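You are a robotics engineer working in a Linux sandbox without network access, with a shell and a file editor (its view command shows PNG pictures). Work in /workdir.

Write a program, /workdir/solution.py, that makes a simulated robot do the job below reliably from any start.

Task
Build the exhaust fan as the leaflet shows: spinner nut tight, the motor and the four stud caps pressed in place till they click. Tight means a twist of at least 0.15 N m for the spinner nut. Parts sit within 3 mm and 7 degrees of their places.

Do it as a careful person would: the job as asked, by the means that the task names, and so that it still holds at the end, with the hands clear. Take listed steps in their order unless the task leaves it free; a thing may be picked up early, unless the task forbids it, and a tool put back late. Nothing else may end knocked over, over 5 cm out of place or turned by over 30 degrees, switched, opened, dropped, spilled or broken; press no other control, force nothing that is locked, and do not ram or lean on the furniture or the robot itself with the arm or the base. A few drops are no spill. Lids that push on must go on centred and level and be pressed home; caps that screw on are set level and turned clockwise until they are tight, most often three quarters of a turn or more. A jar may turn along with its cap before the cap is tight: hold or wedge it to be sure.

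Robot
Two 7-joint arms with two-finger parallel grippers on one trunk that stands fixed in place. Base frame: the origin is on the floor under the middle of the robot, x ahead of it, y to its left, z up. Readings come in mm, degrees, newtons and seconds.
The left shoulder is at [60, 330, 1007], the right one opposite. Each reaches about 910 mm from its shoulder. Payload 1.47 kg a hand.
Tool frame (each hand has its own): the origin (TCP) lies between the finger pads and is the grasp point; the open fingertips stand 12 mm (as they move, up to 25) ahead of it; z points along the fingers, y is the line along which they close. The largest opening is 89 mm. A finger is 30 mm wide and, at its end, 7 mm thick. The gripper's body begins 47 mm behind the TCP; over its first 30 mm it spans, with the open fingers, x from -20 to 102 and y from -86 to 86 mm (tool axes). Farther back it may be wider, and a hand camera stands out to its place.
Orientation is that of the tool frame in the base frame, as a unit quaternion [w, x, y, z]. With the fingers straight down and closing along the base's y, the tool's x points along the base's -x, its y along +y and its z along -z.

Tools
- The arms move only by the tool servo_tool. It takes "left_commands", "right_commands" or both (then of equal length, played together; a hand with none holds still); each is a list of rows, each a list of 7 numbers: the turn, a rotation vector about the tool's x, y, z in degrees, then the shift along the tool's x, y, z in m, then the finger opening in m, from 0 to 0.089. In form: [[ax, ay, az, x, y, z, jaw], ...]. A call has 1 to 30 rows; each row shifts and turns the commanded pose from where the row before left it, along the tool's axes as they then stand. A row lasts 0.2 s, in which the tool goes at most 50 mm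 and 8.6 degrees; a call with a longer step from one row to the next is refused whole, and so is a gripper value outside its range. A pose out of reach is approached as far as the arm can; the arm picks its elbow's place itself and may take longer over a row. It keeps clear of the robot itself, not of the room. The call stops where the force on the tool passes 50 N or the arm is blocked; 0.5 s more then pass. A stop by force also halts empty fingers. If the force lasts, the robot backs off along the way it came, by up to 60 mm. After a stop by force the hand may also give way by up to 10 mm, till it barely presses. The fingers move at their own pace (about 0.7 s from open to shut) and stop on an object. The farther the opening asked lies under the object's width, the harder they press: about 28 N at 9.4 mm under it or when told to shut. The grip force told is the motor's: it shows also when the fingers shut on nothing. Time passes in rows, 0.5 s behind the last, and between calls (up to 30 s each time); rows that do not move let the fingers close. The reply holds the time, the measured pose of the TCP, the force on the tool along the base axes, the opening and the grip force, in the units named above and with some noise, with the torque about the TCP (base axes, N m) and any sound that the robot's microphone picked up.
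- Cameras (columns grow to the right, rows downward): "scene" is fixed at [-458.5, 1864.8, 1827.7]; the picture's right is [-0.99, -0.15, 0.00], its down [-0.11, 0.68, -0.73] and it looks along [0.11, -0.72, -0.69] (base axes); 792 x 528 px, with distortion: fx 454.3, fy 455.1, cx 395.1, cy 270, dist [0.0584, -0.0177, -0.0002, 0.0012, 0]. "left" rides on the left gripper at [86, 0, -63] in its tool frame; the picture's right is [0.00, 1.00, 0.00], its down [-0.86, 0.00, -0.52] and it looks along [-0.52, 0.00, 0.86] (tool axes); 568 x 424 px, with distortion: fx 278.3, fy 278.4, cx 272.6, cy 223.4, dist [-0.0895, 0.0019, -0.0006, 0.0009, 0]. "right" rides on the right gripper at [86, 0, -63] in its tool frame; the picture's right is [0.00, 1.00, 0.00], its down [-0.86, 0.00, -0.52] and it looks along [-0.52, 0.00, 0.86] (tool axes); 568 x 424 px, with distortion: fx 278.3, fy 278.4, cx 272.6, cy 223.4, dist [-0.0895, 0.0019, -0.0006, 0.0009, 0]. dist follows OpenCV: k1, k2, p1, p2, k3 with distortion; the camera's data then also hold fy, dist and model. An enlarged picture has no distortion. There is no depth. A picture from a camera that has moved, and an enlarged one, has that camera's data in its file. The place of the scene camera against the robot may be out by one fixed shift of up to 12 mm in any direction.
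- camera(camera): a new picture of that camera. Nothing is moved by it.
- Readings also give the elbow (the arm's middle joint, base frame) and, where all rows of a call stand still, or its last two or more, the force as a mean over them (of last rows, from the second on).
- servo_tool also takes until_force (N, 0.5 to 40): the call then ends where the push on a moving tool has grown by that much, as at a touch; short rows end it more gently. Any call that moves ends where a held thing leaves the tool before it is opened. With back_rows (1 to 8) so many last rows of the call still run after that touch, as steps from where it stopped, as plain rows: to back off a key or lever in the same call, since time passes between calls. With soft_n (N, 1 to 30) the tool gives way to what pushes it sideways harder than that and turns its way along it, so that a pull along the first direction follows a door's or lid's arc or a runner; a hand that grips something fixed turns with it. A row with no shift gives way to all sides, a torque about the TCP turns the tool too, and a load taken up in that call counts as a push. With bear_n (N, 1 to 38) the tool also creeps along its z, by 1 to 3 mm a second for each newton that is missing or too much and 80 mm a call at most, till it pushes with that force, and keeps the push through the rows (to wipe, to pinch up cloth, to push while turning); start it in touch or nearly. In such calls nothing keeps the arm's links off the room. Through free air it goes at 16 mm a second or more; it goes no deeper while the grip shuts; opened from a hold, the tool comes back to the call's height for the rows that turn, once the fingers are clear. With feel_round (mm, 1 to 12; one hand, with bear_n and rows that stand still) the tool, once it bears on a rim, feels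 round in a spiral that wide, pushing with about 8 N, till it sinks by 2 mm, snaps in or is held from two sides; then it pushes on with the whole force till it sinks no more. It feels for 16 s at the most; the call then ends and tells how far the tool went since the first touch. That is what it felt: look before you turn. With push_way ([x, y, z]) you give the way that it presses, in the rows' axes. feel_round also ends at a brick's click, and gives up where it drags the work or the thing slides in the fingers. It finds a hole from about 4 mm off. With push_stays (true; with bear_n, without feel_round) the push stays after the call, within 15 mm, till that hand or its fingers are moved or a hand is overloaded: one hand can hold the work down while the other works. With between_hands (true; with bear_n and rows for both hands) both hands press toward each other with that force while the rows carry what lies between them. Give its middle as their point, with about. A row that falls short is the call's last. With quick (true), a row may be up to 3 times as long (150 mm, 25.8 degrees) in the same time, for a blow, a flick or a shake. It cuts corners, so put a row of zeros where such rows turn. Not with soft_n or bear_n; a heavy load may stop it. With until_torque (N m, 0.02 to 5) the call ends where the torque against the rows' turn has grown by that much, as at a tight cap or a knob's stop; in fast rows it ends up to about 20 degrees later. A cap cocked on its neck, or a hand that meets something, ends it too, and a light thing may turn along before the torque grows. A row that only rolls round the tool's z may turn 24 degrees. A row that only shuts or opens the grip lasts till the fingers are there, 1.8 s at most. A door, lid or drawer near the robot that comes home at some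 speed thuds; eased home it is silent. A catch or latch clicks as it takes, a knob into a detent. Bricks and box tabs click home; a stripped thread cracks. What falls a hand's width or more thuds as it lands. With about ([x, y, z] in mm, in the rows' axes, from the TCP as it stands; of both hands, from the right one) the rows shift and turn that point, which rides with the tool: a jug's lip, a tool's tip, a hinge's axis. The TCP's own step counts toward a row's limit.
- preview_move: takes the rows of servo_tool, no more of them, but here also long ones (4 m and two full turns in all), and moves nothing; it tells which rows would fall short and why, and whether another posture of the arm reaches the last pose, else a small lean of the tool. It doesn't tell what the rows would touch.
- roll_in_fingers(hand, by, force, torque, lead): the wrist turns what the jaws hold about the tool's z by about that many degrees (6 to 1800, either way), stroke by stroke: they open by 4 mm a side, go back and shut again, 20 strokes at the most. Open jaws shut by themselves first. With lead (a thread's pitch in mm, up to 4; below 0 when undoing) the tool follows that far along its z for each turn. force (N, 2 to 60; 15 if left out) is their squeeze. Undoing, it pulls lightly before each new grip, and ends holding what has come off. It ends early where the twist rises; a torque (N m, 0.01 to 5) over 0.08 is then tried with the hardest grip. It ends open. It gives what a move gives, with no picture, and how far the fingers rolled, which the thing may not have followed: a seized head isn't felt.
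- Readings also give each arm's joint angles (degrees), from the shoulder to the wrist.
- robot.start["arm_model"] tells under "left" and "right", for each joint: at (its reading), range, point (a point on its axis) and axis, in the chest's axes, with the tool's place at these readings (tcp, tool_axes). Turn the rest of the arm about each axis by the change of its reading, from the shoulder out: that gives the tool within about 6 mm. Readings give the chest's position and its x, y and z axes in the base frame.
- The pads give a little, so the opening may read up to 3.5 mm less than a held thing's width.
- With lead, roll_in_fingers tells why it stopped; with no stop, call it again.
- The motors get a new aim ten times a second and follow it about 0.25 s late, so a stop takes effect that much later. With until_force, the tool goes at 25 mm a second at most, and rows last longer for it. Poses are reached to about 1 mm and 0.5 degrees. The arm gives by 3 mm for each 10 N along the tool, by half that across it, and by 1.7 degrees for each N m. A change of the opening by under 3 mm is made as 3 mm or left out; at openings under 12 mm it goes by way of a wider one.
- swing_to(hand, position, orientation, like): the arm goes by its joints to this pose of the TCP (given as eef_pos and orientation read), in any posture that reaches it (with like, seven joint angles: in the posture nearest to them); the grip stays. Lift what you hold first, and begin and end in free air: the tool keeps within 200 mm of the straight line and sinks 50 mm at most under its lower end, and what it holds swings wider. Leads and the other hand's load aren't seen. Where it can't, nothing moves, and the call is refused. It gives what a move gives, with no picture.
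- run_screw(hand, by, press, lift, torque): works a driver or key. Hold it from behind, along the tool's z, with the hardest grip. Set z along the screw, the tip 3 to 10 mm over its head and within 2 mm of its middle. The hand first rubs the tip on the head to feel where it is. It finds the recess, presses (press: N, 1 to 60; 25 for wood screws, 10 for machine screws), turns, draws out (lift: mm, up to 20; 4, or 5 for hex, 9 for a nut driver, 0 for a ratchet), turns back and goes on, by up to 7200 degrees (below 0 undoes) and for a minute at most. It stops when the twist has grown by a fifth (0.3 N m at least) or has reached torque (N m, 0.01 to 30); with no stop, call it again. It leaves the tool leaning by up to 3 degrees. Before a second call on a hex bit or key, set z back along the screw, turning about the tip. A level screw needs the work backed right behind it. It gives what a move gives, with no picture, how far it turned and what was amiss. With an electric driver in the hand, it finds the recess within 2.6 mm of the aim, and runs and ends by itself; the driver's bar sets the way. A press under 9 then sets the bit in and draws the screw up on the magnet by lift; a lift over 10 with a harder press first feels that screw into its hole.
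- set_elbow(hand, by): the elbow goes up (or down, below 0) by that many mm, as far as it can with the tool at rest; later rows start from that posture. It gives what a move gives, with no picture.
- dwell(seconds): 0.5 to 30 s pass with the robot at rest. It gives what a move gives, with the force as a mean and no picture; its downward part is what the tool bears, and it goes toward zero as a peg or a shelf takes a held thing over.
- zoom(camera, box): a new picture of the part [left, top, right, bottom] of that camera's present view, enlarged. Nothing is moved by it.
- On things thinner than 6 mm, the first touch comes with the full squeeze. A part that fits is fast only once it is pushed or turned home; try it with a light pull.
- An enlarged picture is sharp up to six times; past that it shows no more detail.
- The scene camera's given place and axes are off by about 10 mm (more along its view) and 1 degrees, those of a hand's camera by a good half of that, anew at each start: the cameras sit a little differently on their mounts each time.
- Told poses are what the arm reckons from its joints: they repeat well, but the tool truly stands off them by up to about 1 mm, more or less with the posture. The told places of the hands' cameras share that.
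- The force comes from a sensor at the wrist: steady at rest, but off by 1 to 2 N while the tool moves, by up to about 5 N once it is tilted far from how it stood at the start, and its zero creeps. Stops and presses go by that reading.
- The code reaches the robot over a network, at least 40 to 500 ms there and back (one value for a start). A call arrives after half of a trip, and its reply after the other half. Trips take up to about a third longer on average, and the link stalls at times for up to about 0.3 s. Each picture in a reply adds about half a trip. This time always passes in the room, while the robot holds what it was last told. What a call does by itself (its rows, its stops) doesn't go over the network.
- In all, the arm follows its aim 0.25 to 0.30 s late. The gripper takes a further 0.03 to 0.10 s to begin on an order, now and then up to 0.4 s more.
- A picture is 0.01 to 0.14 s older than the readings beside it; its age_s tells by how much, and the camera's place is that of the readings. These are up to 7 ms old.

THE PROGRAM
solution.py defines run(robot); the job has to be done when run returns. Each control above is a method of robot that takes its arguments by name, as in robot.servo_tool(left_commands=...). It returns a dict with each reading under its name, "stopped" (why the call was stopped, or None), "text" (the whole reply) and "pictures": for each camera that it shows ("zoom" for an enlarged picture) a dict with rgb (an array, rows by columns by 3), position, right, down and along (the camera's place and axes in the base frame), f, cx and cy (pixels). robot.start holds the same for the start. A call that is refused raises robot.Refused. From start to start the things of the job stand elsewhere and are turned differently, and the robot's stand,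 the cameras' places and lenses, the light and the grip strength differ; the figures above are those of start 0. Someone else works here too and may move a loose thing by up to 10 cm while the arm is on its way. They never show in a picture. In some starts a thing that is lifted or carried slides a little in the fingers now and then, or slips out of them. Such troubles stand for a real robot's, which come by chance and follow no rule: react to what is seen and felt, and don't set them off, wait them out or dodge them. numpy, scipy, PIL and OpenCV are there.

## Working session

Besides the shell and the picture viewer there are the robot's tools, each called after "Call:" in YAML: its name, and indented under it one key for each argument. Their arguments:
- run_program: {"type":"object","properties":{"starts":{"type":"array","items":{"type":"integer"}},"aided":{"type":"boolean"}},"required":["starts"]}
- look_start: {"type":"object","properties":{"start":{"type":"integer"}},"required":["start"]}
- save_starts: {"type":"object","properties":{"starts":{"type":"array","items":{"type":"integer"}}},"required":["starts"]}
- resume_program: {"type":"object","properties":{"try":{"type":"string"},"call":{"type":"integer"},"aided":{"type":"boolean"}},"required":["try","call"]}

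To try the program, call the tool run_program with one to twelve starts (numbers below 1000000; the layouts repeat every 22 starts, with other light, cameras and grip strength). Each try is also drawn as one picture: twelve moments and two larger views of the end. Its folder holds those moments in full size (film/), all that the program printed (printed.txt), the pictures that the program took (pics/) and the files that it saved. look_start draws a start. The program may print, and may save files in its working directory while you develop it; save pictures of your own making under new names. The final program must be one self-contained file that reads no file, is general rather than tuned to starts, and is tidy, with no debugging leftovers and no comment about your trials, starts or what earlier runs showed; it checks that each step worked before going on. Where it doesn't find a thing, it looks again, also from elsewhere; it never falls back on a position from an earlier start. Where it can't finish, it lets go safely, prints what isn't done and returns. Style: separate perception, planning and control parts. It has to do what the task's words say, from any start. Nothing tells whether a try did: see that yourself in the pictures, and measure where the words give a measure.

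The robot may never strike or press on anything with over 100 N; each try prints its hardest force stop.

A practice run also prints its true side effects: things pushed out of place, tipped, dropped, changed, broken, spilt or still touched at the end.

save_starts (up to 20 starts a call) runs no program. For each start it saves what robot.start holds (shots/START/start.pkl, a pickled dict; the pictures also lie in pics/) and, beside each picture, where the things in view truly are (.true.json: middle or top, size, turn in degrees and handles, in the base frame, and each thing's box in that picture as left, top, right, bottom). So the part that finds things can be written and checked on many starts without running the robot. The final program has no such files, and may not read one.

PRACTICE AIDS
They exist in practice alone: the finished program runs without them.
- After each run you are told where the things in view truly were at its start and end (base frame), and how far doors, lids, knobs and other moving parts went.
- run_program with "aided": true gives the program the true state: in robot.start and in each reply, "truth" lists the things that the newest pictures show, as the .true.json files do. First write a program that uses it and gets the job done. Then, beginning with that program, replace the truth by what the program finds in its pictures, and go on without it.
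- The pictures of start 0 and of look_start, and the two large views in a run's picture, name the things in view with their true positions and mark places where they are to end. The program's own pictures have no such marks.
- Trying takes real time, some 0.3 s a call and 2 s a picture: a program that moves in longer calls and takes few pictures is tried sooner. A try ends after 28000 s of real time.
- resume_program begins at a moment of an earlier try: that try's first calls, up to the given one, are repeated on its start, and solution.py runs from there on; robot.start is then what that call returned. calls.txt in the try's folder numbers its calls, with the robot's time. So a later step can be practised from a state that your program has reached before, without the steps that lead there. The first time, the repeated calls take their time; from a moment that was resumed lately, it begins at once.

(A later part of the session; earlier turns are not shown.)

```bash
cd /workdir; cat src/40_survey.py src/50_plan.py
```

```text
# ======================================================================================
# Perception: finding things from above
# ======================================================================================

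FACING = -90.0              # of a part's alike sides, the one nearest to this yaw counts as its front
SURE_FIT = 0.62
FARTHEST = 880.0            # how far from a shoulder things are looked for


def in_reach(points):
    away = [np.hypot(*np.moveaxis(points[..., :2] - shoulder[:2], -1, 0)) for shoulder in SHOULDERS.values()]
    return np.min(away, axis=0) < FARTHEST


def measure_wood(view, table):
    """Sets the camera's colour cast from the commonest warmth, which is the table's."""
    pixels = np.moveaxis(np.indices(view.size[::-1])[::-1], 0, -1)
    counts, edges = np.histogram(view.warmth[in_reach(view.on_level(pixels, table))], np.arange(-0.5, 1.5, 0.02))
    view.mount.wood_warmth = edges[np.convolve(counts, np.ones(5), "same").argmax()] + 0.01


def facing(kind, place, yaw=FACING):
    if lean_of(place) > 45:
        return place
    return min((place @ turn for turn in kind.alike), key=lambda p: abs(wrap(yaw_of(p) - yaw)))


def search_frame(view, table):
    """The best fit of the frame anywhere in a wide view."""
    middle = view.on_level(view.centre, table)
    guesses = [Body(FRAME.shape, pose(middle + UP * lift, yaw), (200, 200, 10, 0.5, 0.5, 10))
               for yaw in range(0, 90, 5) for lift in (-10, 0, 10)]
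    return best_match(view, guesses, 220, tries=4)


def emblem(kind):
    """What shows of a part in its colour."""
    return KNOB if kind is GUARD else kind.shape


def may_be(kind, area):
    """Whether a patch of an area (mm2) can be a part of a kind."""
    size = np.prod(np.ptp(emblem(kind).corners[:, :2], axis=0))
    return size / 5 < area < size * 2 + 400


def unexplained(view, colour, scene, radius):
    """Areas and places of the patches of a colour, near the view's middle, that no known part accounts for."""
    middle = view.on_level(view.centre, scene.table)
    scale = view.scale_at(middle)
    known = [Body(emblem(part.kind), part.pose) if part.socket else part
             for part in scene.others(scene.frame) if part.kind.colour is colour or not part.socket]
    disc = cv2.getStructuringElement(cv2.MORPH_ELLIPSE, (2 * int(3.5 * scale) + 1,) * 2)
    mask = np.uint8(view.shows(colour)) & ~cv2.dilate(view.cover([*known, *view.fingers]), disc)
    _, _, stats, pixels = cv2.connectedComponentsWithStats(cv2.morphologyEx(mask, cv2.MORPH_OPEN, disc))
    patches = [(area / scale ** 2, view.on_level(pixel, scene.table + 15))
               for area, pixel in zip(stats[1:, 4], pixels[1:])]
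    return [(area, point) for area, point in sorted(patches, key=lambda patch: -patch[0])
            if flat_distance(point, middle) < radius and in_reach(point) and scene.chart.on_table(point)]


def stances(kind, fallen):
    """The ways a part can stand, or else lie, each about the middle of what shows, with that middle's height."""
    for fall in ((0, 0, 0), *kind.fallen):
        lying = pose(axes=rotation(fall)) @ pose(-emblem(kind).cloud.mean(axis=0))
        if (lean_of(lying) > 45) == fallen:
            yield lying, -carry(lying, kind.shape.corners)[:, 2].min()


def fit_stance(view, kind, lying, middle):
    """Fits a part that lies in a given way somewhere near a point, first in coarse turns, then in fine ones."""
    period = 360 if 0 < lean_of(lying) < 180 else kind.symmetry or 1
    radius, step = 6 + np.ptp(emblem(kind).corners[:, 0]) / 5, 2.0 if kind is GUARD else 12.0
    turns = np.arange(0, period, step)
    for _ in range(1 if period == 1 else 2):
        guesses = [Body(kind.shape, pose(middle, turn) @ lying, (15, 15, 3, 3, 3, 15)) for turn in turns]
        body = best_match(view, guesses, radius, tries=2, reaches=WIDE_REACHES)
        turns = yaw_of(body.pose @ inverse(lying)) + np.linspace(-0.75, 0.75, 13) * step
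    return body


def colour_share(view, kind, body):
    """How much of a body's pixels have its colour."""
    cover = cv2.erode(view.cover([Body(emblem(kind), body.pose)]), np.ones((5, 5))) > 0
    cover &= view.cover(view.fingers) == 0
    return (view.shows(kind.colour) & cover).sum() / max(cover.sum(), 50)


def identify(view, pixel, kinds, scene, fallen):
    """The merit and the part that fit best around a pixel; a part that would have to float or sink counts less."""
    best, found = SURE_FIT, None
    for kind in kinds:
        for lying, height in stances(kind, fallen):
            body = fit_stance(view, kind, lying, scene.landing(view, pixel, height))
            merit = body.support * min(1.0, colour_share(view, kind, body) / (0.7 if kind is CAP else 0.85)) ** 2
            merit /= 1 + (departure(body.pose, body.prior)[2] / 12) ** 2
            if merit > best:
                best, found = merit, Part(kind, facing(kind, body.pose))
    return best, found


def name_fallen(riddles, scene):
    """Takes the missing parts to be those that, fallen over, best explain the looks at no standing part."""
    answers = [identify(view, view.project(point), [kind for kind in kinds if kind in scene.missing()], scene, True)
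               for view, point, kinds in riddles if not scene.knows(point, kinds)]
    for _, part in sorted(answers, key=lambda answer: -answer[0]):
        if part and part.kind in scene.missing() and not scene.knows(part.corners.mean(axis=0), [part.kind]):
            scene.parts.append(part)


# ======================================================================================
# Planning
# ======================================================================================

EASY_STRETCH, FULL_STRETCH = 612.0, 634.0
FULL_ROLL = 145.0
UPRIGHT_REACH = 692.0       # how far from the left shoulder the fan's axis may be
FINGER_PLAY = 12.0          # how much wider than a part the fingers open


def wrist_roll(side, tool):
    """How far the wrist has to roll from the middle of its range."""
    return wrap(heading_of(tool) - bearing(tool[:3, 3] - SHOULDERS[side]))


def stretch(side, tool):
    """The distance from shoulder to wrist that a tool pose asks for."""
    x, y, z = carry(inverse(tool), SHOULDERS[side])
    return np.hypot(np.hypot(x, y) - 76, z + 247)


def viewpoint(point, distance, heading, tilt):
    """The tool pose from which the camera looks straight at a point."""
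    axes = attitude(heading, tilt)
    return pose(point - axes @ carry(CAMERA_IN_TOOL, UP * distance), axes=axes)


def fingertip_pose(grip, turn, tilt, ahead):
    """The tool's pose in the part's frame, with the middle of the fingertips `ahead` of the grip's centre."""
    tip = pose([grip.centre, 0, grip.floor + FINGER_HALF_WIDTH * np.sin(np.radians(tilt))], axes=attitude(turn, tilt))
    return shifted(tip, ahead * direction(turn)) @ pose(-UP * tip_reach(grip.width))


def grasp_pose(grip, turn, tilt):
    return fingertip_pose(grip, turn, tilt, 4 * np.sin(np.radians(tilt)))


def thumb_pose(thumb, turn, tilt):
    """Tilted fingers press with their lowest corner."""
    return fingertip_pose(thumb, turn, tilt, FINGER_HALF_WIDTH * np.cos(np.radians(tilt)) if tilt else 0.0)


def clearance(tool, shut, opened, points):
    """How far points stay from the gripper while its fingers go between two openings."""
    if not len(points):
        return np.inf
    x, y, z = carry(inverse(tool), points).T
    side, back = np.abs(y), z - max(tip_reach(shut), tip_reach(opened))
    gaps = [np.maximum.reduce([np.abs(x) - half_width, shut / 2 - side, side - opened / 2 - thickness, back + start])
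            for half_width, thickness, start in ((FINGER_HALF_WIDTH, 7, 0), (7.8, 14, 8), (16, 30, 38))]
    gaps += [np.maximum.reduce([x - 110, rear - x, side - 86, z + start]) for rear, start in ((-20, 47), (-55, 77))]
    return float(np.min(gaps))


def reach_cost(side, tool):
    length, roll = stretch(side, shifted(tool, UP * 20)), abs(wrist_roll(side, tool))
    if length > FULL_STRETCH or roll > FULL_ROLL:
        return np.inf
    return max(0.0, length - EASY_STRETCH) / 12 + (roll / 110) ** 2


def pose_cost(side, tool, width, obstacles):
    """How awkward it is to work the fingers at a tool pose; infinite where it can't be done."""
    cost = reach_cost(side, tool)
    if np.isfinite(cost):
        room = clearance(tool, width, width + FINGER_PLAY, obstacles)
        cost = cost + max(0.0, 4 - room) / 2 if room > 0.2 else np.inf
    return cost


@dataclass(frozen=True)
class Transfer:
    """How one hand takes a part to a goal; `hold` is the tool's pose in the part's frame."""

    cost: float
    grip: Grip = None
    hold: np.ndarray = None
    goal: np.ndarray = None


@lru_cache(maxsize=None)
def holds_of(kind):
    """The grips, tool poses and costs that don't meet the part itself."""
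    holds = []
    for grip in kind.grips:
        for turn, tilt in product(grip.turns, range(0, grip.steepest + 1, 5)):
            hold = grasp_pose(grip, turn, tilt)
            if clearance(hold, grip.width + 2, grip.width + FINGER_PLAY, kind.shape.cloud) > 0.5:
                holds.append((grip, hold, grip.flaw + tilt / 15))
    return holds


def hold_costs(side, kind, place, obstacles):
    """The cost of each hold (rows) from each of the part's alike sides (columns) at a place."""
    obstacles = nearby(obstacles, place[:3, 3], 190)
    bottom = carry(place, kind.shape.corners)[:, 2].min()
    ground = np.array(list(product(range(-40, 41, 4), range(-40, 41, 4), [0]))) + [*place[:2, 3], bottom - 1]
    obstacles = np.vstack([obstacles[obstacles[:, 2] > bottom], ground])
    return np.array([[pose_cost(side, place @ turn @ hold, grip.width, obstacles) for turn in kind.alike]
                     for grip, hold, _ in holds_of(kind)])


def best_transfer(kind, taking, leaving, goal):
    """The cheapest hold for both ends. A part that isn't round rather keeps the way it faces."""
    turned_over = 3.0 * (kind.symmetry > 0) * (1 - np.eye(len(kind.alike)))
    own = np.array([cost for _, _, cost in holds_of(kind)])
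    costs = own[:, None, None] + taking[:, :, None] + leaving[:, None, :] + turned_over
    index, first, last = np.unravel_index(costs.argmin(), costs.shape)
    grip, hold, _ = holds_of(kind)[index]
    return Transfer(costs.min(), grip, kind.alike[first] @ hold, goal @ kind.alike[last] @ inverse(kind.alike[first]))


def socket_pose(scene, socket):
    return scene.first(socket.host).pose @ socket.place


def parking_places(scene, kind, obstacles):
    """Poses on bare table in easy reach of both hands, where a part can stand with room for the fingers."""
    centre = kind.shape.corners.mean(axis=0) * [1, 1, 0]
    radius = np.hypot(*(kind.shape.corners - centre)[:, :2].T).max()
    spots = scene.chart.free_spots()
    spots = spots[spots[:, 2] > 0.75 * radius]
    if not len(spots):
        return []
    away = np.max([np.hypot(*(spots[:, :2] - shoulder[:2]).T) for shoulder in SHOULDERS.values()], axis=0)
    merit = np.minimum(spots[:, 2], radius + 15) - np.maximum(away - 650, 0) / 2 - away / 50
    for spot in spots[np.argsort(-merit)]:
        if not len(nearby(obstacles, spot, radius + 8)):
            return [pose([*spot[:2], scene.table], yaw) @ pose(-centre)
                    for yaw in (range(-180, 180, 30) if kind.symmetry else (0,))]
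    return []


def plan_route(scene, part, socket):
    """The hand that takes the part next, and how: the left to its socket, or the right to a parking place."""
    kind, obstacles, start = part.kind, scene.obstacles(part), settled(part.pose)
    goal = socket_pose(scene, socket)
    leaving = hold_costs("left", kind, shifted(goal, UP * socket.release), obstacles)
    leaving[[180 - lean_of(hold) > socket.steepest + 1 for _, hold, _ in holds_of(kind)]] = np.inf
    direct = best_transfer(kind, hold_costs("left", kind, start, obstacles), leaving, goal)
    options = [(direct.cost, "left", direct)]
    if direct.cost > 5:
        taking = hold_costs("right", kind, start, obstacles)
        for place in parking_places(scene, kind, obstacles):
            fetch = best_transfer(kind, taking, hold_costs("right", kind, place, obstacles), place)
            if np.isfinite(fetch.cost):
                parked = hold_costs("left", kind, fetch.goal @ kind.rest[0], obstacles)
                onward = best_transfer(kind, parked, leaving, goal)
                options.append((fetch.cost + onward.cost + 2, "right", fetch))
    cost, side, transfer = min(options, key=lambda option: option[0])
    return (side, transfer) if np.isfinite(cost) else None


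def choose_part(scene, socket):
    """The nearest loose part that can be brought to a socket, with its route."""
    parts = sorted(scene.loose(socket.kind), key=lambda part: flat_distance(part.position, SHOULDERS["left"]))
    for part in parts:
        route = plan_route(scene, part, socket)
        if route:
            return part, *route
    raise Setback(f"no way to take the {socket.kind.name}" if parts else f"no loose {socket.kind.name} is seen")


def plan_thumb(scene, part):
    """The tool pose at which the fingertips touch a fitted part from above."""
    thumb, obstacles = part.socket.thumb, nearby(scene.obstacles(part), part.position, 190)
    options = []
    for turn, heading, tilt in product(part.kind.alike, thumb.turns, range(0, thumb.steepest + 1, 5)):
        tool = level(part.pose) @ turn @ thumb_pose(thumb, heading, tilt)
        room = clearance(shifted(tool, UP * 2), thumb.width, thumb.width, obstacles)
        options.append((reach_cost("left", tool) + tilt / 10 + (0 if room > 0.5 else 100), tool))
    return min(options, key=lambda option: option[0])[1]


def travel_level(start, target, hanging, radius, obstacles):
    """The lowest height at which the TCP may cross, with `hanging` mm below it out to `radius`."""
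    way = (target - start)[:2]
    share = np.clip((obstacles[:, :2] - start[:2]) @ way / max(way @ way, 1e-6), 0, 1)
    aside = np.hypot(*(obstacles[:, :2] - start[:2] - share[:, None] * way).T)
    return max(obstacles[aside < radius + 12, 2].max(initial=0) + hanging + 12,
               obstacles[aside < 160, 2].max(initial=0))


def peek_offset(kind, tool):
    """A step aside after which the held part no longer hides its socket from the camera."""
    if kind in (GUARD, CAP):
        return np.zeros(3)
    across = direction(heading_of(tool) + 90)
    inward = -np.sign(across @ (tool[:3, 3] - SHOULDERS["left"]))
    return inward * across * 38 if kind is VANE else -direction(heading_of(tool)) * 30


def entry_attitude(kind, hold):
    """A vane that droops in the fingers goes on drooping: levelling it would lower the fingers onto the hub."""
    droop = np.clip(np.degrees(np.arcsin(hold[0, 2])), 0, 3.5) if kind is VANE else 0.0
    return pose(axes=rotation([0, droop, 0]))


def socket_surroundings(host, socket):
    if socket.kind is CAP:
        return carry(host.pose @ socket.place, oblong(35, 35, 0))
    return carry(host.pose, oblong(42, 42, 8)) if socket.kind is MOTOR else host.corners


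def inspection_pose(point):
    heading = bearing(point - SHOULDERS["left"])
    poses = [viewpoint(point, 170, heading, tilt) for tilt in range(0, 50, 5)]
    return next((tool for tool in poses if stretch("left", tool) < FULL_STRETCH - 6), poses[-1])


def plan_drag(scene):
    """The tool pose on the frame's ring and the shift that bring the fan within the left hand's upright reach."""
    frame = scene.frame
    toward = (SHOULDERS["left"] - frame.position) * [1, 1, 0]
    away = np.linalg.norm(toward)
    if away <= UPRIGHT_REACH:
        return None
    wanted = np.clip(away - 40, UPRIGHT_REACH - 14, UPRIGHT_REACH - 4)
    fan = [part for part in scene.parts if part is frame or part.socket]
    others = cKDTree(scene.obstacles(*fan)[:, :2])
    outline = carry(frame.pose, frame.shape.cloud)[:, :2]
    options = []
    for swerve in range(-40, 41, 5):
        way = direction(bearing(toward) + swerve)
        ahead = toward @ way
        length = ahead - np.sqrt(ahead ** 2 - away ** 2 + wanted ** 2)
        room = min(others.query(outline + way[:2] * length * share)[0].min() for share in (0.5, 1))
        options.append((length + 2 * max(0.0, 8 - room), way, length))
    _, way, length = min(options, key=lambda option: option[0])
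    tool = pose(frame.position + way * RING_RADIUS + UP * 57, axes=attitude(bearing(-way) + 90))
    return tool, way * length
```

```bash
cd /workdir; cat src/60_control.py; sed -n 1,260p src/70_job.py
```

```text
# ======================================================================================
# Control: one hand and its camera
# ======================================================================================

FINEST_SCALE = 9.0          # pixels per millimetre


class Hand:
    """An arm, its gripper and its camera. Its poses are in the frame of its own pictures."""

    def __init__(self, robot, side):
        self.robot, self.side = robot, side
        self.reply = robot.start
        self.lens = robot.start["pictures"][side]
        self.mount = Mount()
        self.offset = np.zeros(3)
        self.aim = None                     # what the next rows count from, if not the measured pose
        self.clicks = 0
        self.opening = min(self.gap, FULL_OPENING)
        self.roll_sign = np.sign(robot.start["arm_model"][side]["axis"][6][2])
        self.rest = pose([660, 1.08 * SHOULDERS[side][1], 960], axes=attitude(0, 20))

    def reading(self, name):
        return np.array(self.reply[f"{self.side}_{name}"], float)

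    @property
    def pose(self):
        axes = Rotation.from_quat(np.roll(self.reading("orientation"), -1)).as_matrix()
        return pose(self.reading("eef_pos") + self.offset, axes=axes)

    @property
    def position(self):
        return self.pose[:3, 3]

    @property
    def gap(self):
        return float(self.reading("finger_gap"))

    @property
    def roll(self):
        """The wrist's roll, not wrapped."""
        joint = self.roll_sign * self.reading("joint angles")[6]
        return joint + wrap(wrist_roll(self.side, self.pose) - joint)

    def rows_to(self, target, step, keep_roll):
        """Rows along a straight line, turning the way that keeps the wrist inside its range."""
        start = self.pose if self.aim is None else self.aim
        turn = wrap(heading_of(target) - heading_of(start))
        if not keep_roll:
            turn += 360 * round((wrist_roll(self.side, target) - self.roll - turn) / 360)
        lean = rotation_vector(start[:3, :3].T @ rotation(-UP * turn) @ target[:3, :3])
        way = target[:3, 3] - start[:3, 3]
        count = int(np.ceil(max(np.linalg.norm(way) / step, (abs(turn) + np.linalg.norm(lean)) / 8, 1)))
        stations = [pose(start[:3, 3] + way * s, axes=rotation(UP * turn * s) @ start[:3, :3] @ rotation(lean * s))
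                    for s in np.linspace(0, 1, count + 1)]
        steps = [inverse(a) @ b for a, b in zip(stations, stations[1:])]
        return [self.row(s[:3, 3], rotation_vector(s)) for s in steps]

    def row(self, shift=(0, 0, 0), turn=(0, 0, 0)):
        return [float(value) for value in (*turn, *np.divide(shift, 1000), self.opening / 1000)]

    def play(self, rows, **options):
        """Plays rows; tells whether they ran to their end."""
        for first in range(0, len(rows), 30):
            self.reply = self.robot.servo_tool(**{f"{self.side}_commands": rows[first:first + 30]}, **options)
            self.clicks += any(line.startswith("heard") and ("snap" in line or "click" in line)
                               for line in self.reply["text"].splitlines())
            if self.reply["stopped"]:
                self.aim = None
                return False
        return True

    def move(self, target, step=40.0, opening=None, keep_roll=False, guard=None):
        """Goes to a pose; with `guard` (N), no farther than to a touch of that force.

        A small miss is half jitter, so the next move makes up for only half of it.
        """
        if opening is not None:
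            self.opening = min(opening, FULL_OPENING)
        for _ in range(2):
            if not self.play(self.rows_to(target, step, keep_roll), **({"until_force": guard} if guard else {})):
                break
            miss = departure(self.pose, target)
            distance = np.linalg.norm(miss[:3])
            if distance < 2.5:
                self.aim = nudged(target, miss / 2) if distance < 1 else target if guard else None
                return True
            self.aim = None
        return False

    def go(self, target, step=40.0, opening=None, keep_roll=False):
        """A move through free air that has to arrive."""
        self.move(target, step, opening, keep_roll)
        if self.reply["stopped"] or np.linalg.norm(self.position - target[:3, 3]) > 10:
            raise Setback(f"the {self.side} hand did not get there: {self.reply['stopped'] or 'out of reach'}")

    def swing_to_rest(self):
        """Goes to the rest in the posture with the elbow straight up, where it stays off the furniture."""
        x, y, z = self.position
        if abs(y) > abs(SHOULDERS[self.side][1]):
            self.move(pose([max(x, 400), 0.75 * SHOULDERS[self.side][1], z], axes=self.pose[:3, :3]), keep_roll=True)
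        self.aim = None
        orientation = np.roll(Rotation.from_matrix(self.rest[:3, :3]).as_quat(), 1)
        try:
            self.reply = self.robot.swing_to(hand=self.side, position=self.rest[:3, 3].tolist(),
                                             orientation=orientation.tolist(), like=ELBOW_UP)
        except self.robot.Refused:
            self.move(pose(self.rest[:3, 3], axes=self.pose[:3, :3]), keep_roll=True)
            self.move(self.rest)
            self.reply = self.robot.set_elbow(hand=self.side, by=100)

    def lift(self, height, step=10.0):
        return self.move(shifted(self.pose, UP * height), step, keep_roll=True)

    def press(self, force):
        """Presses straight down with a force and lets up again.

        The arm gives way about its shoulder, so the aim swings about the shoulder too.
        """
        start, shoulder = self.pose, SHOULDERS[self.side]
        outward = start[:3, 3] - shoulder
        axis = unit(np.cross(UP, outward))

        def aim(depth):
            turn = rotation(axis * np.degrees(depth / np.linalg.norm(outward)))
            return pose(shoulder, axes=turn) @ pose(-shoulder) @ start

        stages = [(10 + 1.4 * force, {"until_force": min(force, 40)})]
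        if force > 40:
            stages.insert(0, (3 + force - 40, {}))
        for depth, options in stages:
            if not self.play(self.rows_to(aim(depth), 2.4, True), **options):
                break
            self.aim = aim(depth)

    def screw_down(self, torque, pitch):
        """Turns what the fingers hold onto its thread; tells whether the twist rose to the torque."""
        self.play([self.row()] * 3, bear_n=3)
        self.play([self.row(turn=(0, 0, 10))] * 9, bear_n=4, until_torque=0.1)
        self.play([self.row()] * 3, bear_n=1)
        for _ in range(5):
            self.reply = self.robot.roll_in_fingers(hand=self.side, by=720, force=20, torque=torque, lead=pitch)
            self.aim, self.opening = None, self.gap
            if self.reply["stopped"] or "stopped" in self.reply["text"]:
                return "torque asked" in self.reply["text"]
        return False

    def ease(self):
        """Takes the aim back to where the tool stands, so that the arm no longer pushes."""
        if self.aim is not None and np.linalg.norm(self.aim[:3, 3] - self.position) > 1:
            self.move(self.pose, step=5, keep_roll=True)

    def grip(self, opening):
        self.opening = min(opening, FULL_OPENING)
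        self.play([self.row()])
        return self.gap

    def look(self, points=None, margin=0.0):
        """An enlarged picture that covers the points with a margin (mm), or the camera's whole field."""
        size = np.array(self.lens["rgb"].shape[1::-1])
        low, high = np.zeros(2), size
        if points is not None:
            local = carry(inverse(self.pose @ CAMERA_IN_TOOL @ self.mount.error), points)
            local[:, 2] = np.maximum(local[:, 2], 20.0)
            slopes = np.clip(local[:, :2] / local[:, 2:], -1.3, 1.3)
            slopes *= 1 + self.lens.get("dist", [0])[0] * (slopes ** 2).sum(axis=1, keepdims=True)
            pixels = self.lens["f"] * slopes + [self.lens["cx"], self.lens["cy"]]
            ends = np.clip([pixels.min(axis=0), pixels.max(axis=0)], 0, size)
            half = (ends[1] - ends[0]) / 2 + margin * self.lens["f"] / local[:, 2].mean()
            zoom = min(6.0, FINEST_SCALE * local[:, 2].mean() / self.lens["f"])
            half = size * np.clip((half / size).max(), 0.5 / zoom, 0.5)
            middle = np.clip(ends.mean(axis=0), half, size - half)
            low, high = middle - half, middle + half
        reply = self.robot.zoom(camera=self.side, box=[int(round(edge)) for edge in (*low, *high)])
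        view = View(reply["pictures"]["zoom"], self.mount, self.gap)
        self.offset = view.tool[:3, 3] - self.reading("eef_pos")
        return view


# ======================================================================================
# Control: moving about, looking around and handling parts
# ======================================================================================

STATIONS = [("left", 360), ("right", -180), ("left", 100), ("right", -40), ("left", 230), ("right", -400),
            ("left", 580)]


@dataclass
class Load:
    """A part in a hand; `hold` is the tool's pose in the part's frame, `origin` where the part was taken."""

    hand: Hand
    part: Part
    hold: np.ndarray
    origin: np.ndarray

    @property
    def pose(self):
        return self.hand.pose @ inverse(self.hold)

    @property
    def held(self):
        return any(grip.width - 4 < self.hand.gap < grip.width + 2 for grip in self.part.kind.grips)

    def check(self):
        if not self.held:
            raise Setback(f"the {self.part.kind.name} is not in the fingers")


class Handler:
    def __init__(self, robot):
        self.left, self.right = Hand(robot, "left"), Hand(robot, "right")
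        self.hands = {"left": self.left, "right": self.right}
        self.scene = Scene()
        self.load = None

    def prepare(self, hand):
        """Takes a hand to its rest and calibrates its camera on its fingers."""
        hand.swing_to_rest()
        for tilt in (20, 5, 35):
            hand.move(pose(hand.rest[:3, 3], axes=attitude(0, tilt)))
            views = []
            for opening in (30, 80):
                hand.grip(opening)
                hand.play([hand.row()])
                tips = list(product((-16, 16), (-opening / 2 - 10, opening / 2 + 10), (-5, tip_reach(opening))))
                views.append(hand.look(carry(hand.pose, tips), 15))
            if calibrate(views):
                return

    def withdraw(self, hand):
        if flat_distance(hand.position, hand.rest[:3, 3]) > 20 or hand.position[2] < self.scene.table + 130:
            hand.lift(max(0.0, self.scene.table + 140 - hand.position[2]), step=25)
            hand.move(hand.rest)
            if np.abs(hand.reading("joint angles")[[0, 2]]).max() > 15:
                hand.swing_to_rest()

    def travel(self, hand, target, opening=None):
        """Takes the empty hand to a pose, over everything on the table, once the other hand is out of the way."""
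        self.withdraw(self.right if hand is self.left else self.left)
        height = travel_level(hand.position, target[:3, 3], 50, 70, self.scene.obstacles())
        if hand.position[2] < height - 1:
            hand.lift(height - hand.position[2], step=25)
        hand.go(shifted(target, UP * max(0.0, height - target[2, 3])), opening=opening)
        if target[2, 3] < height - 1:
            hand.go(target, step=20)

    def overlook(self, side, y):
        """Takes a camera straight above the table; gives its whole view, which goes into the chart."""
        hand, scene = self.hands[side], self.scene
        self.travel(hand, viewpoint([670, y, scene.table], 310, 0, CAMERA_PITCH), opening=FULL_OPENING)
        view = hand.look()
        if hand.mount.wood_warmth is None:
            measure_wood(view, scene.table)
        scene.chart.add(view, scene.table)
        return view

    def find_frame(self):
        scene = self.scene
        for side, y in STATIONS[2:5]:
            rough = search_frame(self.overlook(side, y), scene.table)
            if scene.frame is None:
                scene.parts.append(Part(FRAME, level(facing(FRAME, rough.pose))))
            frame = scene.frame
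            frame.local = level(facing(FRAME, rough.pose, yaw_of(frame.pose)))
            body = sight_frame(self.hands[side], frame, scene.others(frame))
            if body.support > GOOD_FIT:
                frame.local, scene.table = level(body.pose), body.pose[2, 3]
                return
        raise Setback("the frame is not seen")

    def survey(self):
        """Finds the frame and every loose part anew, from more places as long as some are missing."""
        scene, riddles = self.scene, []
        scene.forget_loose()
        self.find_frame()
        for number, (side, y) in enumerate(STATIONS):
            if number >= 2 and not scene.missing():
                return
            hand, middle = self.hands[side], [680, y, scene.table]
            self.overlook(side, y)
            for opening in (FULL_OPENING, 0):
                hand.grip(opening)
                view = hand.look(carry(pose(middle), oblong(180, 220, 0)))
                scene.chart.add(view, scene.table)
                riddles += self.name_patches(hand, view)
        name_fallen(riddles, scene)

    def name_patches(self, hand, view):
        """Looks closely at each patch of a view that may be a missing part; gives the looks at no standing part."""
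        scene, riddles = self.scene, []
        for colour in (ORANGE, GREY):
            for area, point in unexplained(view, colour, scene, 280):
                kinds = [kind for kind in scene.missing() if kind.colour is colour and may_be(kind, area)]
                if kinds and not scene.knows(point, kinds):
                    close = hand.look([point], 125 if GUARD in kinds else 35 + np.sqrt(area) / 2)
                    _, part = identify(close, close.project(point), kinds, scene, False)
                    if part:
                        scene.parts.append(part)
                    else:
                        riddles.append((close, point, kinds))
        return riddles

    def pick(self, hand, part, transfer):
        """Grips a loose part."""
        kind, grip, others = part.kind, transfer.grip, self.scene.others(part)

        def above(height):
            return settled(part.pose) @ pose(UP * (kind.height - grip.floor + height)) @ transfer.hold

        self.travel(hand, above(50), opening=70)
        self.scene.note(part, sight_standing(hand, part, others, 12))
        hand.go(above(6), 20, grip.width + FINGER_PLAY)
        self.scene.note(part, sight_closely(hand, part, others))
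        if not hand.move(settled(part.pose) @ transfer.hold, step=5, guard=8):
            raise Setback(f"the fingers don't get down beside the {kind.name}")
        hand.grip(0)
        self.load = Load(hand, part, inverse(part.pose) @ hand.pose, part.pose)
        self.load.check()

    def take_across(self, place):
        """Carries the held part to a pose, just clear of what stands on the way."""
        load = self.load
        hand, target = load.hand, place @ load.hold
        corners = carry(place, load.part.shape.corners) - target[:3, 3]
        hanging = hand.position[2] - load.pose[2, 3] + 8
        radius = max(np.hypot(*corners[:, :2].T).max(), hand.gap / 2 + 25)
        height = travel_level(hand.position, target[:3, 3], hanging, radius, self.scene.obstacles(load.part))
        height = max(height, target[2, 3])
        if hand.position[2] < height - 1:
            hand.go(shifted(hand.pose, UP * (height - hand.position[2])), step=10, keep_roll=True)
            load.check()
        hand.go(shifted(target, UP * (height - target[2, 3])), step=25)
        load.check()
        if target[2, 3] < height - 1:
            hand.go(target, step=10)
            load.check()

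    def measure_hold(self):
        load = self.load
        self.scene.note(load.part, sight_held(load.hand, load.part, load.hold), FAIR_FIT)
        load.hold = inverse(load.part.pose) @ load.hand.pose

    def put_down(self, place):
        load = self.load
        self.take_across(shifted(place, UP * 20))
        with suppress(Setback):
            self.measure_hold()
        load.hand.move(shifted(place @ load.hold, -UP), step=4, guard=10)
        load.part.local = level(load.pose) @ load.part.kind.rest[0]
        self.let_go()

    def let_go(self):
        hand, part = self.load.hand, self.load.part
        self.load = None
        hand.ease()
        hand.grip(hand.gap + FINGER_PLAY)
        hand.lift(max(20.0, part.corners[:, 2].max() + 35 - hand.position[2]), step=15)

    def free_hands(self):
        """Puts back what is held and takes both hands up, away from the table."""
        if self.load and self.load.held:
            with suppress(Setback):
                self.put_down(self.load.origin)
        if self.load and self.load.held:
            self.load.hand.move(shifted(self.load.hand.pose, -UP * 150), step=5, keep_roll=True, guard=6)
            self.let_go()
        self.load = None
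        for hand in self.hands.values():
            hand.ease()
            if hand.opening == 0 and hand.gap > 2:
                hand.grip(hand.gap + FINGER_PLAY)
            self.withdraw(hand)


# ======================================================================================
# Control: building the fan
# ======================================================================================

PLACE_TOLERANCE, LEAN_TOLERANCE = 3.0, 10.0
HUB_PLAY = 2.5
NUT_TORQUE, NUT_PITCH = 0.22, 1.0
PRESSES = [(25, 0), (40, 0), (48, 1.5), (48, -1.5)]     # force, and how far ahead of the part's middle
NUDGES = [np.zeros(3)] * 2 + [0.8 * direction(angle) for angle in (180, 0, 120, 300, 240, 60)]
MOST_EFFORTS = 3
MOST_SETBACKS = 5           # at any one step


class Builder(Handler):
    def draw_near(self):
        """Draws the frame by its ring to where the left hand can work on it upright."""
        hand, scene = self.left, self.scene
        for _ in range(2):
            plan = plan_drag(scene)
            if plan is None or scene.fitted(VANE):
                return
            tool, shift = plan
            self.travel(hand, shifted(tool, UP * 20), opening=20)
            if not hand.move(tool, step=5, guard=8):
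                raise Setback("the fingers don't get down over the frame's ring")
            if hand.grip(0) < 1.5:
                raise Setback("the frame's ring is not in the fingers")
            start = hand.position
            hand.move(shifted(hand.pose, shift), step=5, keep_roll=True, guard=20)
            scene.frame.local = shifted(scene.frame.local, (hand.position - start) * [1, 1, 0])
            hand.ease()
            hand.grip(20)
            hand.lift(30)
            self.travel(hand, shifted(inspection_pose(scene.frame.position), UP * 60), opening=FULL_OPENING)
            scene.note(scene.frame, sight_frame(hand, scene.frame, scene.others(scene.frame)))

    def fetch(self, socket):
        """Gets a part for a socket into the left hand; gives the pose that it is to take."""
        for _ in range(4):
            part, side, transfer = choose_part(self.scene, socket)
            self.pick(self.hands[side], part, transfer)
            if side == "left":
                return transfer.goal
            self.put_down(transfer.goal)
        raise Setback(f"the {socket.kind.name} stays out of the left hand's reach")

    def insert(self, socket, goal):
        """Lowers the held part into its socket, measuring anew whenever it catches on the entry."""
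        load, scene = self.load, self.scene
        hand, part, host = load.hand, load.part, scene.first(socket.host)
        local = level(inverse(host.pose) @ goal)
        for nudge in NUDGES:
            above = shifted(host.pose @ local, UP * (socket.entry + 22))
            self.take_across(shifted(above, peek_offset(part.kind, above @ load.hold)))
            self.measure_hold()
            body = fit_host(hand.look(socket_surroundings(host, socket), 6), host, scene)
            scene.note(host, body)
            mouth = level(body.pose @ shifted(local, UP * socket.entry)) @ entry_attitude(part.kind, load.hold)
            home = shifted(mouth @ load.hold, attitude(heading_of(hand.pose)) @ nudge - UP * socket.entry)
            for height, step in ((socket.entry + 14, 10), (socket.entry + 7, 4)):
                hand.go(shifted(home, UP * height), step)
            clicks = hand.clicks
```

```bash
cd /workdir; sed -n '261,$p' src/70_job.py
```

```text
            if hand.move(shifted(home, UP * (socket.entry + 2.5)), step=2.5, guard=6):
                hand.move(shifted(home, UP * socket.release), step=2.5, guard=6)
            load.check()
            height = hand.position[2] - home[2, 3]
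            if height < socket.caught:
                part.host, part.socket, part.local = host, socket, local
                part.fast = hand.clicks > clicks
                self.let_go()
                return part
            hand.lift(socket.entry + 22 - height)
        raise Setback(f"the {part.kind.name} does not go in")

    def inspect(self, part):
        """Looks at a fitted part and what it sits on; gives how high it is over its place, or None if it is off it."""
        hand, scene = self.left, self.scene
        self.travel(hand, inspection_pose(part.position), opening=FULL_OPENING)
        view = hand.look(np.vstack([carry(part.pose, oblong(45, 45, 0)), part.corners]), 6)
        for base in [scene.frame, *([part.host] if part.kind is VANE else [])]:
            seen = fit_host(view, base, scene)
            scene.note(base, seen)
        body = fit_seated(view, part, scene.others(part))
        off = departure(body.pose, seen.pose @ inverse(base.pose) @ part.pose)
        if part.fast:
            return off[2] if body.support > GOOD_FIT else 0.0
        if body.support < GOOD_FIT:
            part.come_loose(part.pose)
            raise Setback(f"the {part.kind.name} is not seen in its place")
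        if np.hypot(*off[:2]) > PLACE_TOLERANCE or lean_of(body.pose) > LEAN_TOLERANCE or off[2] > part.socket.caught:
            part.come_loose(body.pose)
            return None
        return off[2]

    def press_home(self, part, presses, rise):
        """Presses a part with the fingertips, harder each time; tells whether it clicked."""
        hand, tool = self.left, shifted(plan_thumb(self.scene, part), UP * rise)
        self.travel(hand, shifted(tool, UP * 14), opening=part.socket.thumb.width)
        clicks = hand.clicks
        for force, ahead in presses:
            hand.move(shifted(tool, UP * 3 + ahead * direction(heading_of(tool))), step=5, guard=5)
            hand.press(force)
            hand.ease()
            hand.lift(6)
            if hand.clicks > clicks:
                break
        hand.lift(34)
        return hand.clicks > clicks

    def turn_hub_back(self):
        """Turns the hub, with the fingertips on a vane, back to the way it faced when it was put on."""
        hand, scene, hub = self.left, self.scene, self.scene.first(HUB)
        for _ in range(2):
            turn = -wrap(yaw_of(hub.local), HUB.symmetry)
            if abs(turn) < HUB_PLAY:
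                return
            vane = min(scene.fitted(VANE), key=lambda part: flat_distance(part.position, SHOULDERS["left"]))
            tool = plan_thumb(scene, vane)
            self.travel(hand, shifted(tool, UP * 14), opening=0)
            hand.move(shifted(tool, -UP * 3), step=2.5, guard=3)
            hand.move(hub.pose @ pose(-UP, turn) @ inverse(hub.pose) @ hand.pose, step=1, keep_roll=True, guard=10)
            hand.lift(35)
            if self.inspect(vane) is None:
                raise Setback("a vane has come off its tab")

    def tighten(self, nut, rise):
        """Screws the nut down; tells whether it is tight."""
        hand, grip = self.left, NUT.grips[0]
        upright = pose(nut.position + UP * rise, bearing(nut.position - SHOULDERS["left"]))
        tool = upright @ grasp_pose(grip, 0, 0)
        self.travel(hand, shifted(tool, UP * 25), opening=grip.width + FINGER_PLAY)
        if not hand.move(tool, step=5, guard=8):
            raise Setback("the fingers don't get down beside the spinner nut")
        if abs(hand.grip(0) - grip.width) > 4:
            raise Setback("the spinner nut is not in the fingers")
        tight = hand.screw_down(NUT_TORQUE, NUT_PITCH)
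        hand.grip(grip.width + FINGER_PLAY + 6)
        hand.lift(35)
        return tight

    def complete(self, socket):
        """Fills a socket and works on its part till it is seen to be home and, if need be, is fast."""
        for _ in range(2 * MOST_EFFORTS + 2):
            part = self.scene.occupant(socket)
            if part is None:
                self.draw_near()
                if socket.kind is NUT:
                    self.turn_hub_back()
                part = self.insert(socket, self.fetch(socket))
            if part.checked:
                return
            rise = self.inspect(part)
            if rise is None:
                continue
            if socket.fastening == "screw" and rise > 2:
                part.fast = False
            if (part.fast if socket.fastening else rise < 1.5) or part.efforts >= MOST_EFFORTS:
                part.checked = True
                part.faulty = not part.fast if socket.fastening else rise > PLACE_TOLERANCE
                return
            part.efforts += 1
            if socket.fastening == "screw":
                part.fast = self.tighten(part, rise)
            elif socket.fastening == "click":
                part.fast = self.press_home(part, PRESSES, rise)
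            else:
                self.press_home(part, [(5 + 5 * part.efforts, 0)], rise)
        raise Setback(f"the {socket.name} does not stay in its place")

    def recover(self):
        """Frees the hands; parts that nothing holds in place yet are to be looked at again."""
        self.free_hands()
        nut = self.scene.occupant(next(socket for socket in SOCKETS if socket.kind is NUT))
        for part in self.scene.parts:
            if part.kind is VANE and nut is None:
                part.checked = False

    def build(self):
        for hand in self.hands.values():
            self.prepare(hand)
        setbacks = Counter()
        while max(setbacks.values(), default=0) < MOST_SETBACKS:
            try:
                self.survey()
                for socket in SOCKETS:
                    self.complete(socket)
                return
            except Setback as setback:
                print(f"Looking again: {setback}.")
                setbacks[len(self.unfinished())] += 1
                self.recover()

    def unfinished(self):
        parts = {socket.name: self.scene.occupant(socket) for socket in SOCKETS}
        return [name for name, part in parts.items() if part is None or not part.checked or part.faulty]


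def run(robot):
    builder = Builder(robot)
    try:
        builder.build()
    except robot.Refused as refusal:
        print(f"The robot refused a move: {refusal}")
    builder.free_hands()
    unfinished = builder.unfinished()
    print(f"Not done: {', '.join(unfinished)}." if unfinished else "The fan is built.")
```

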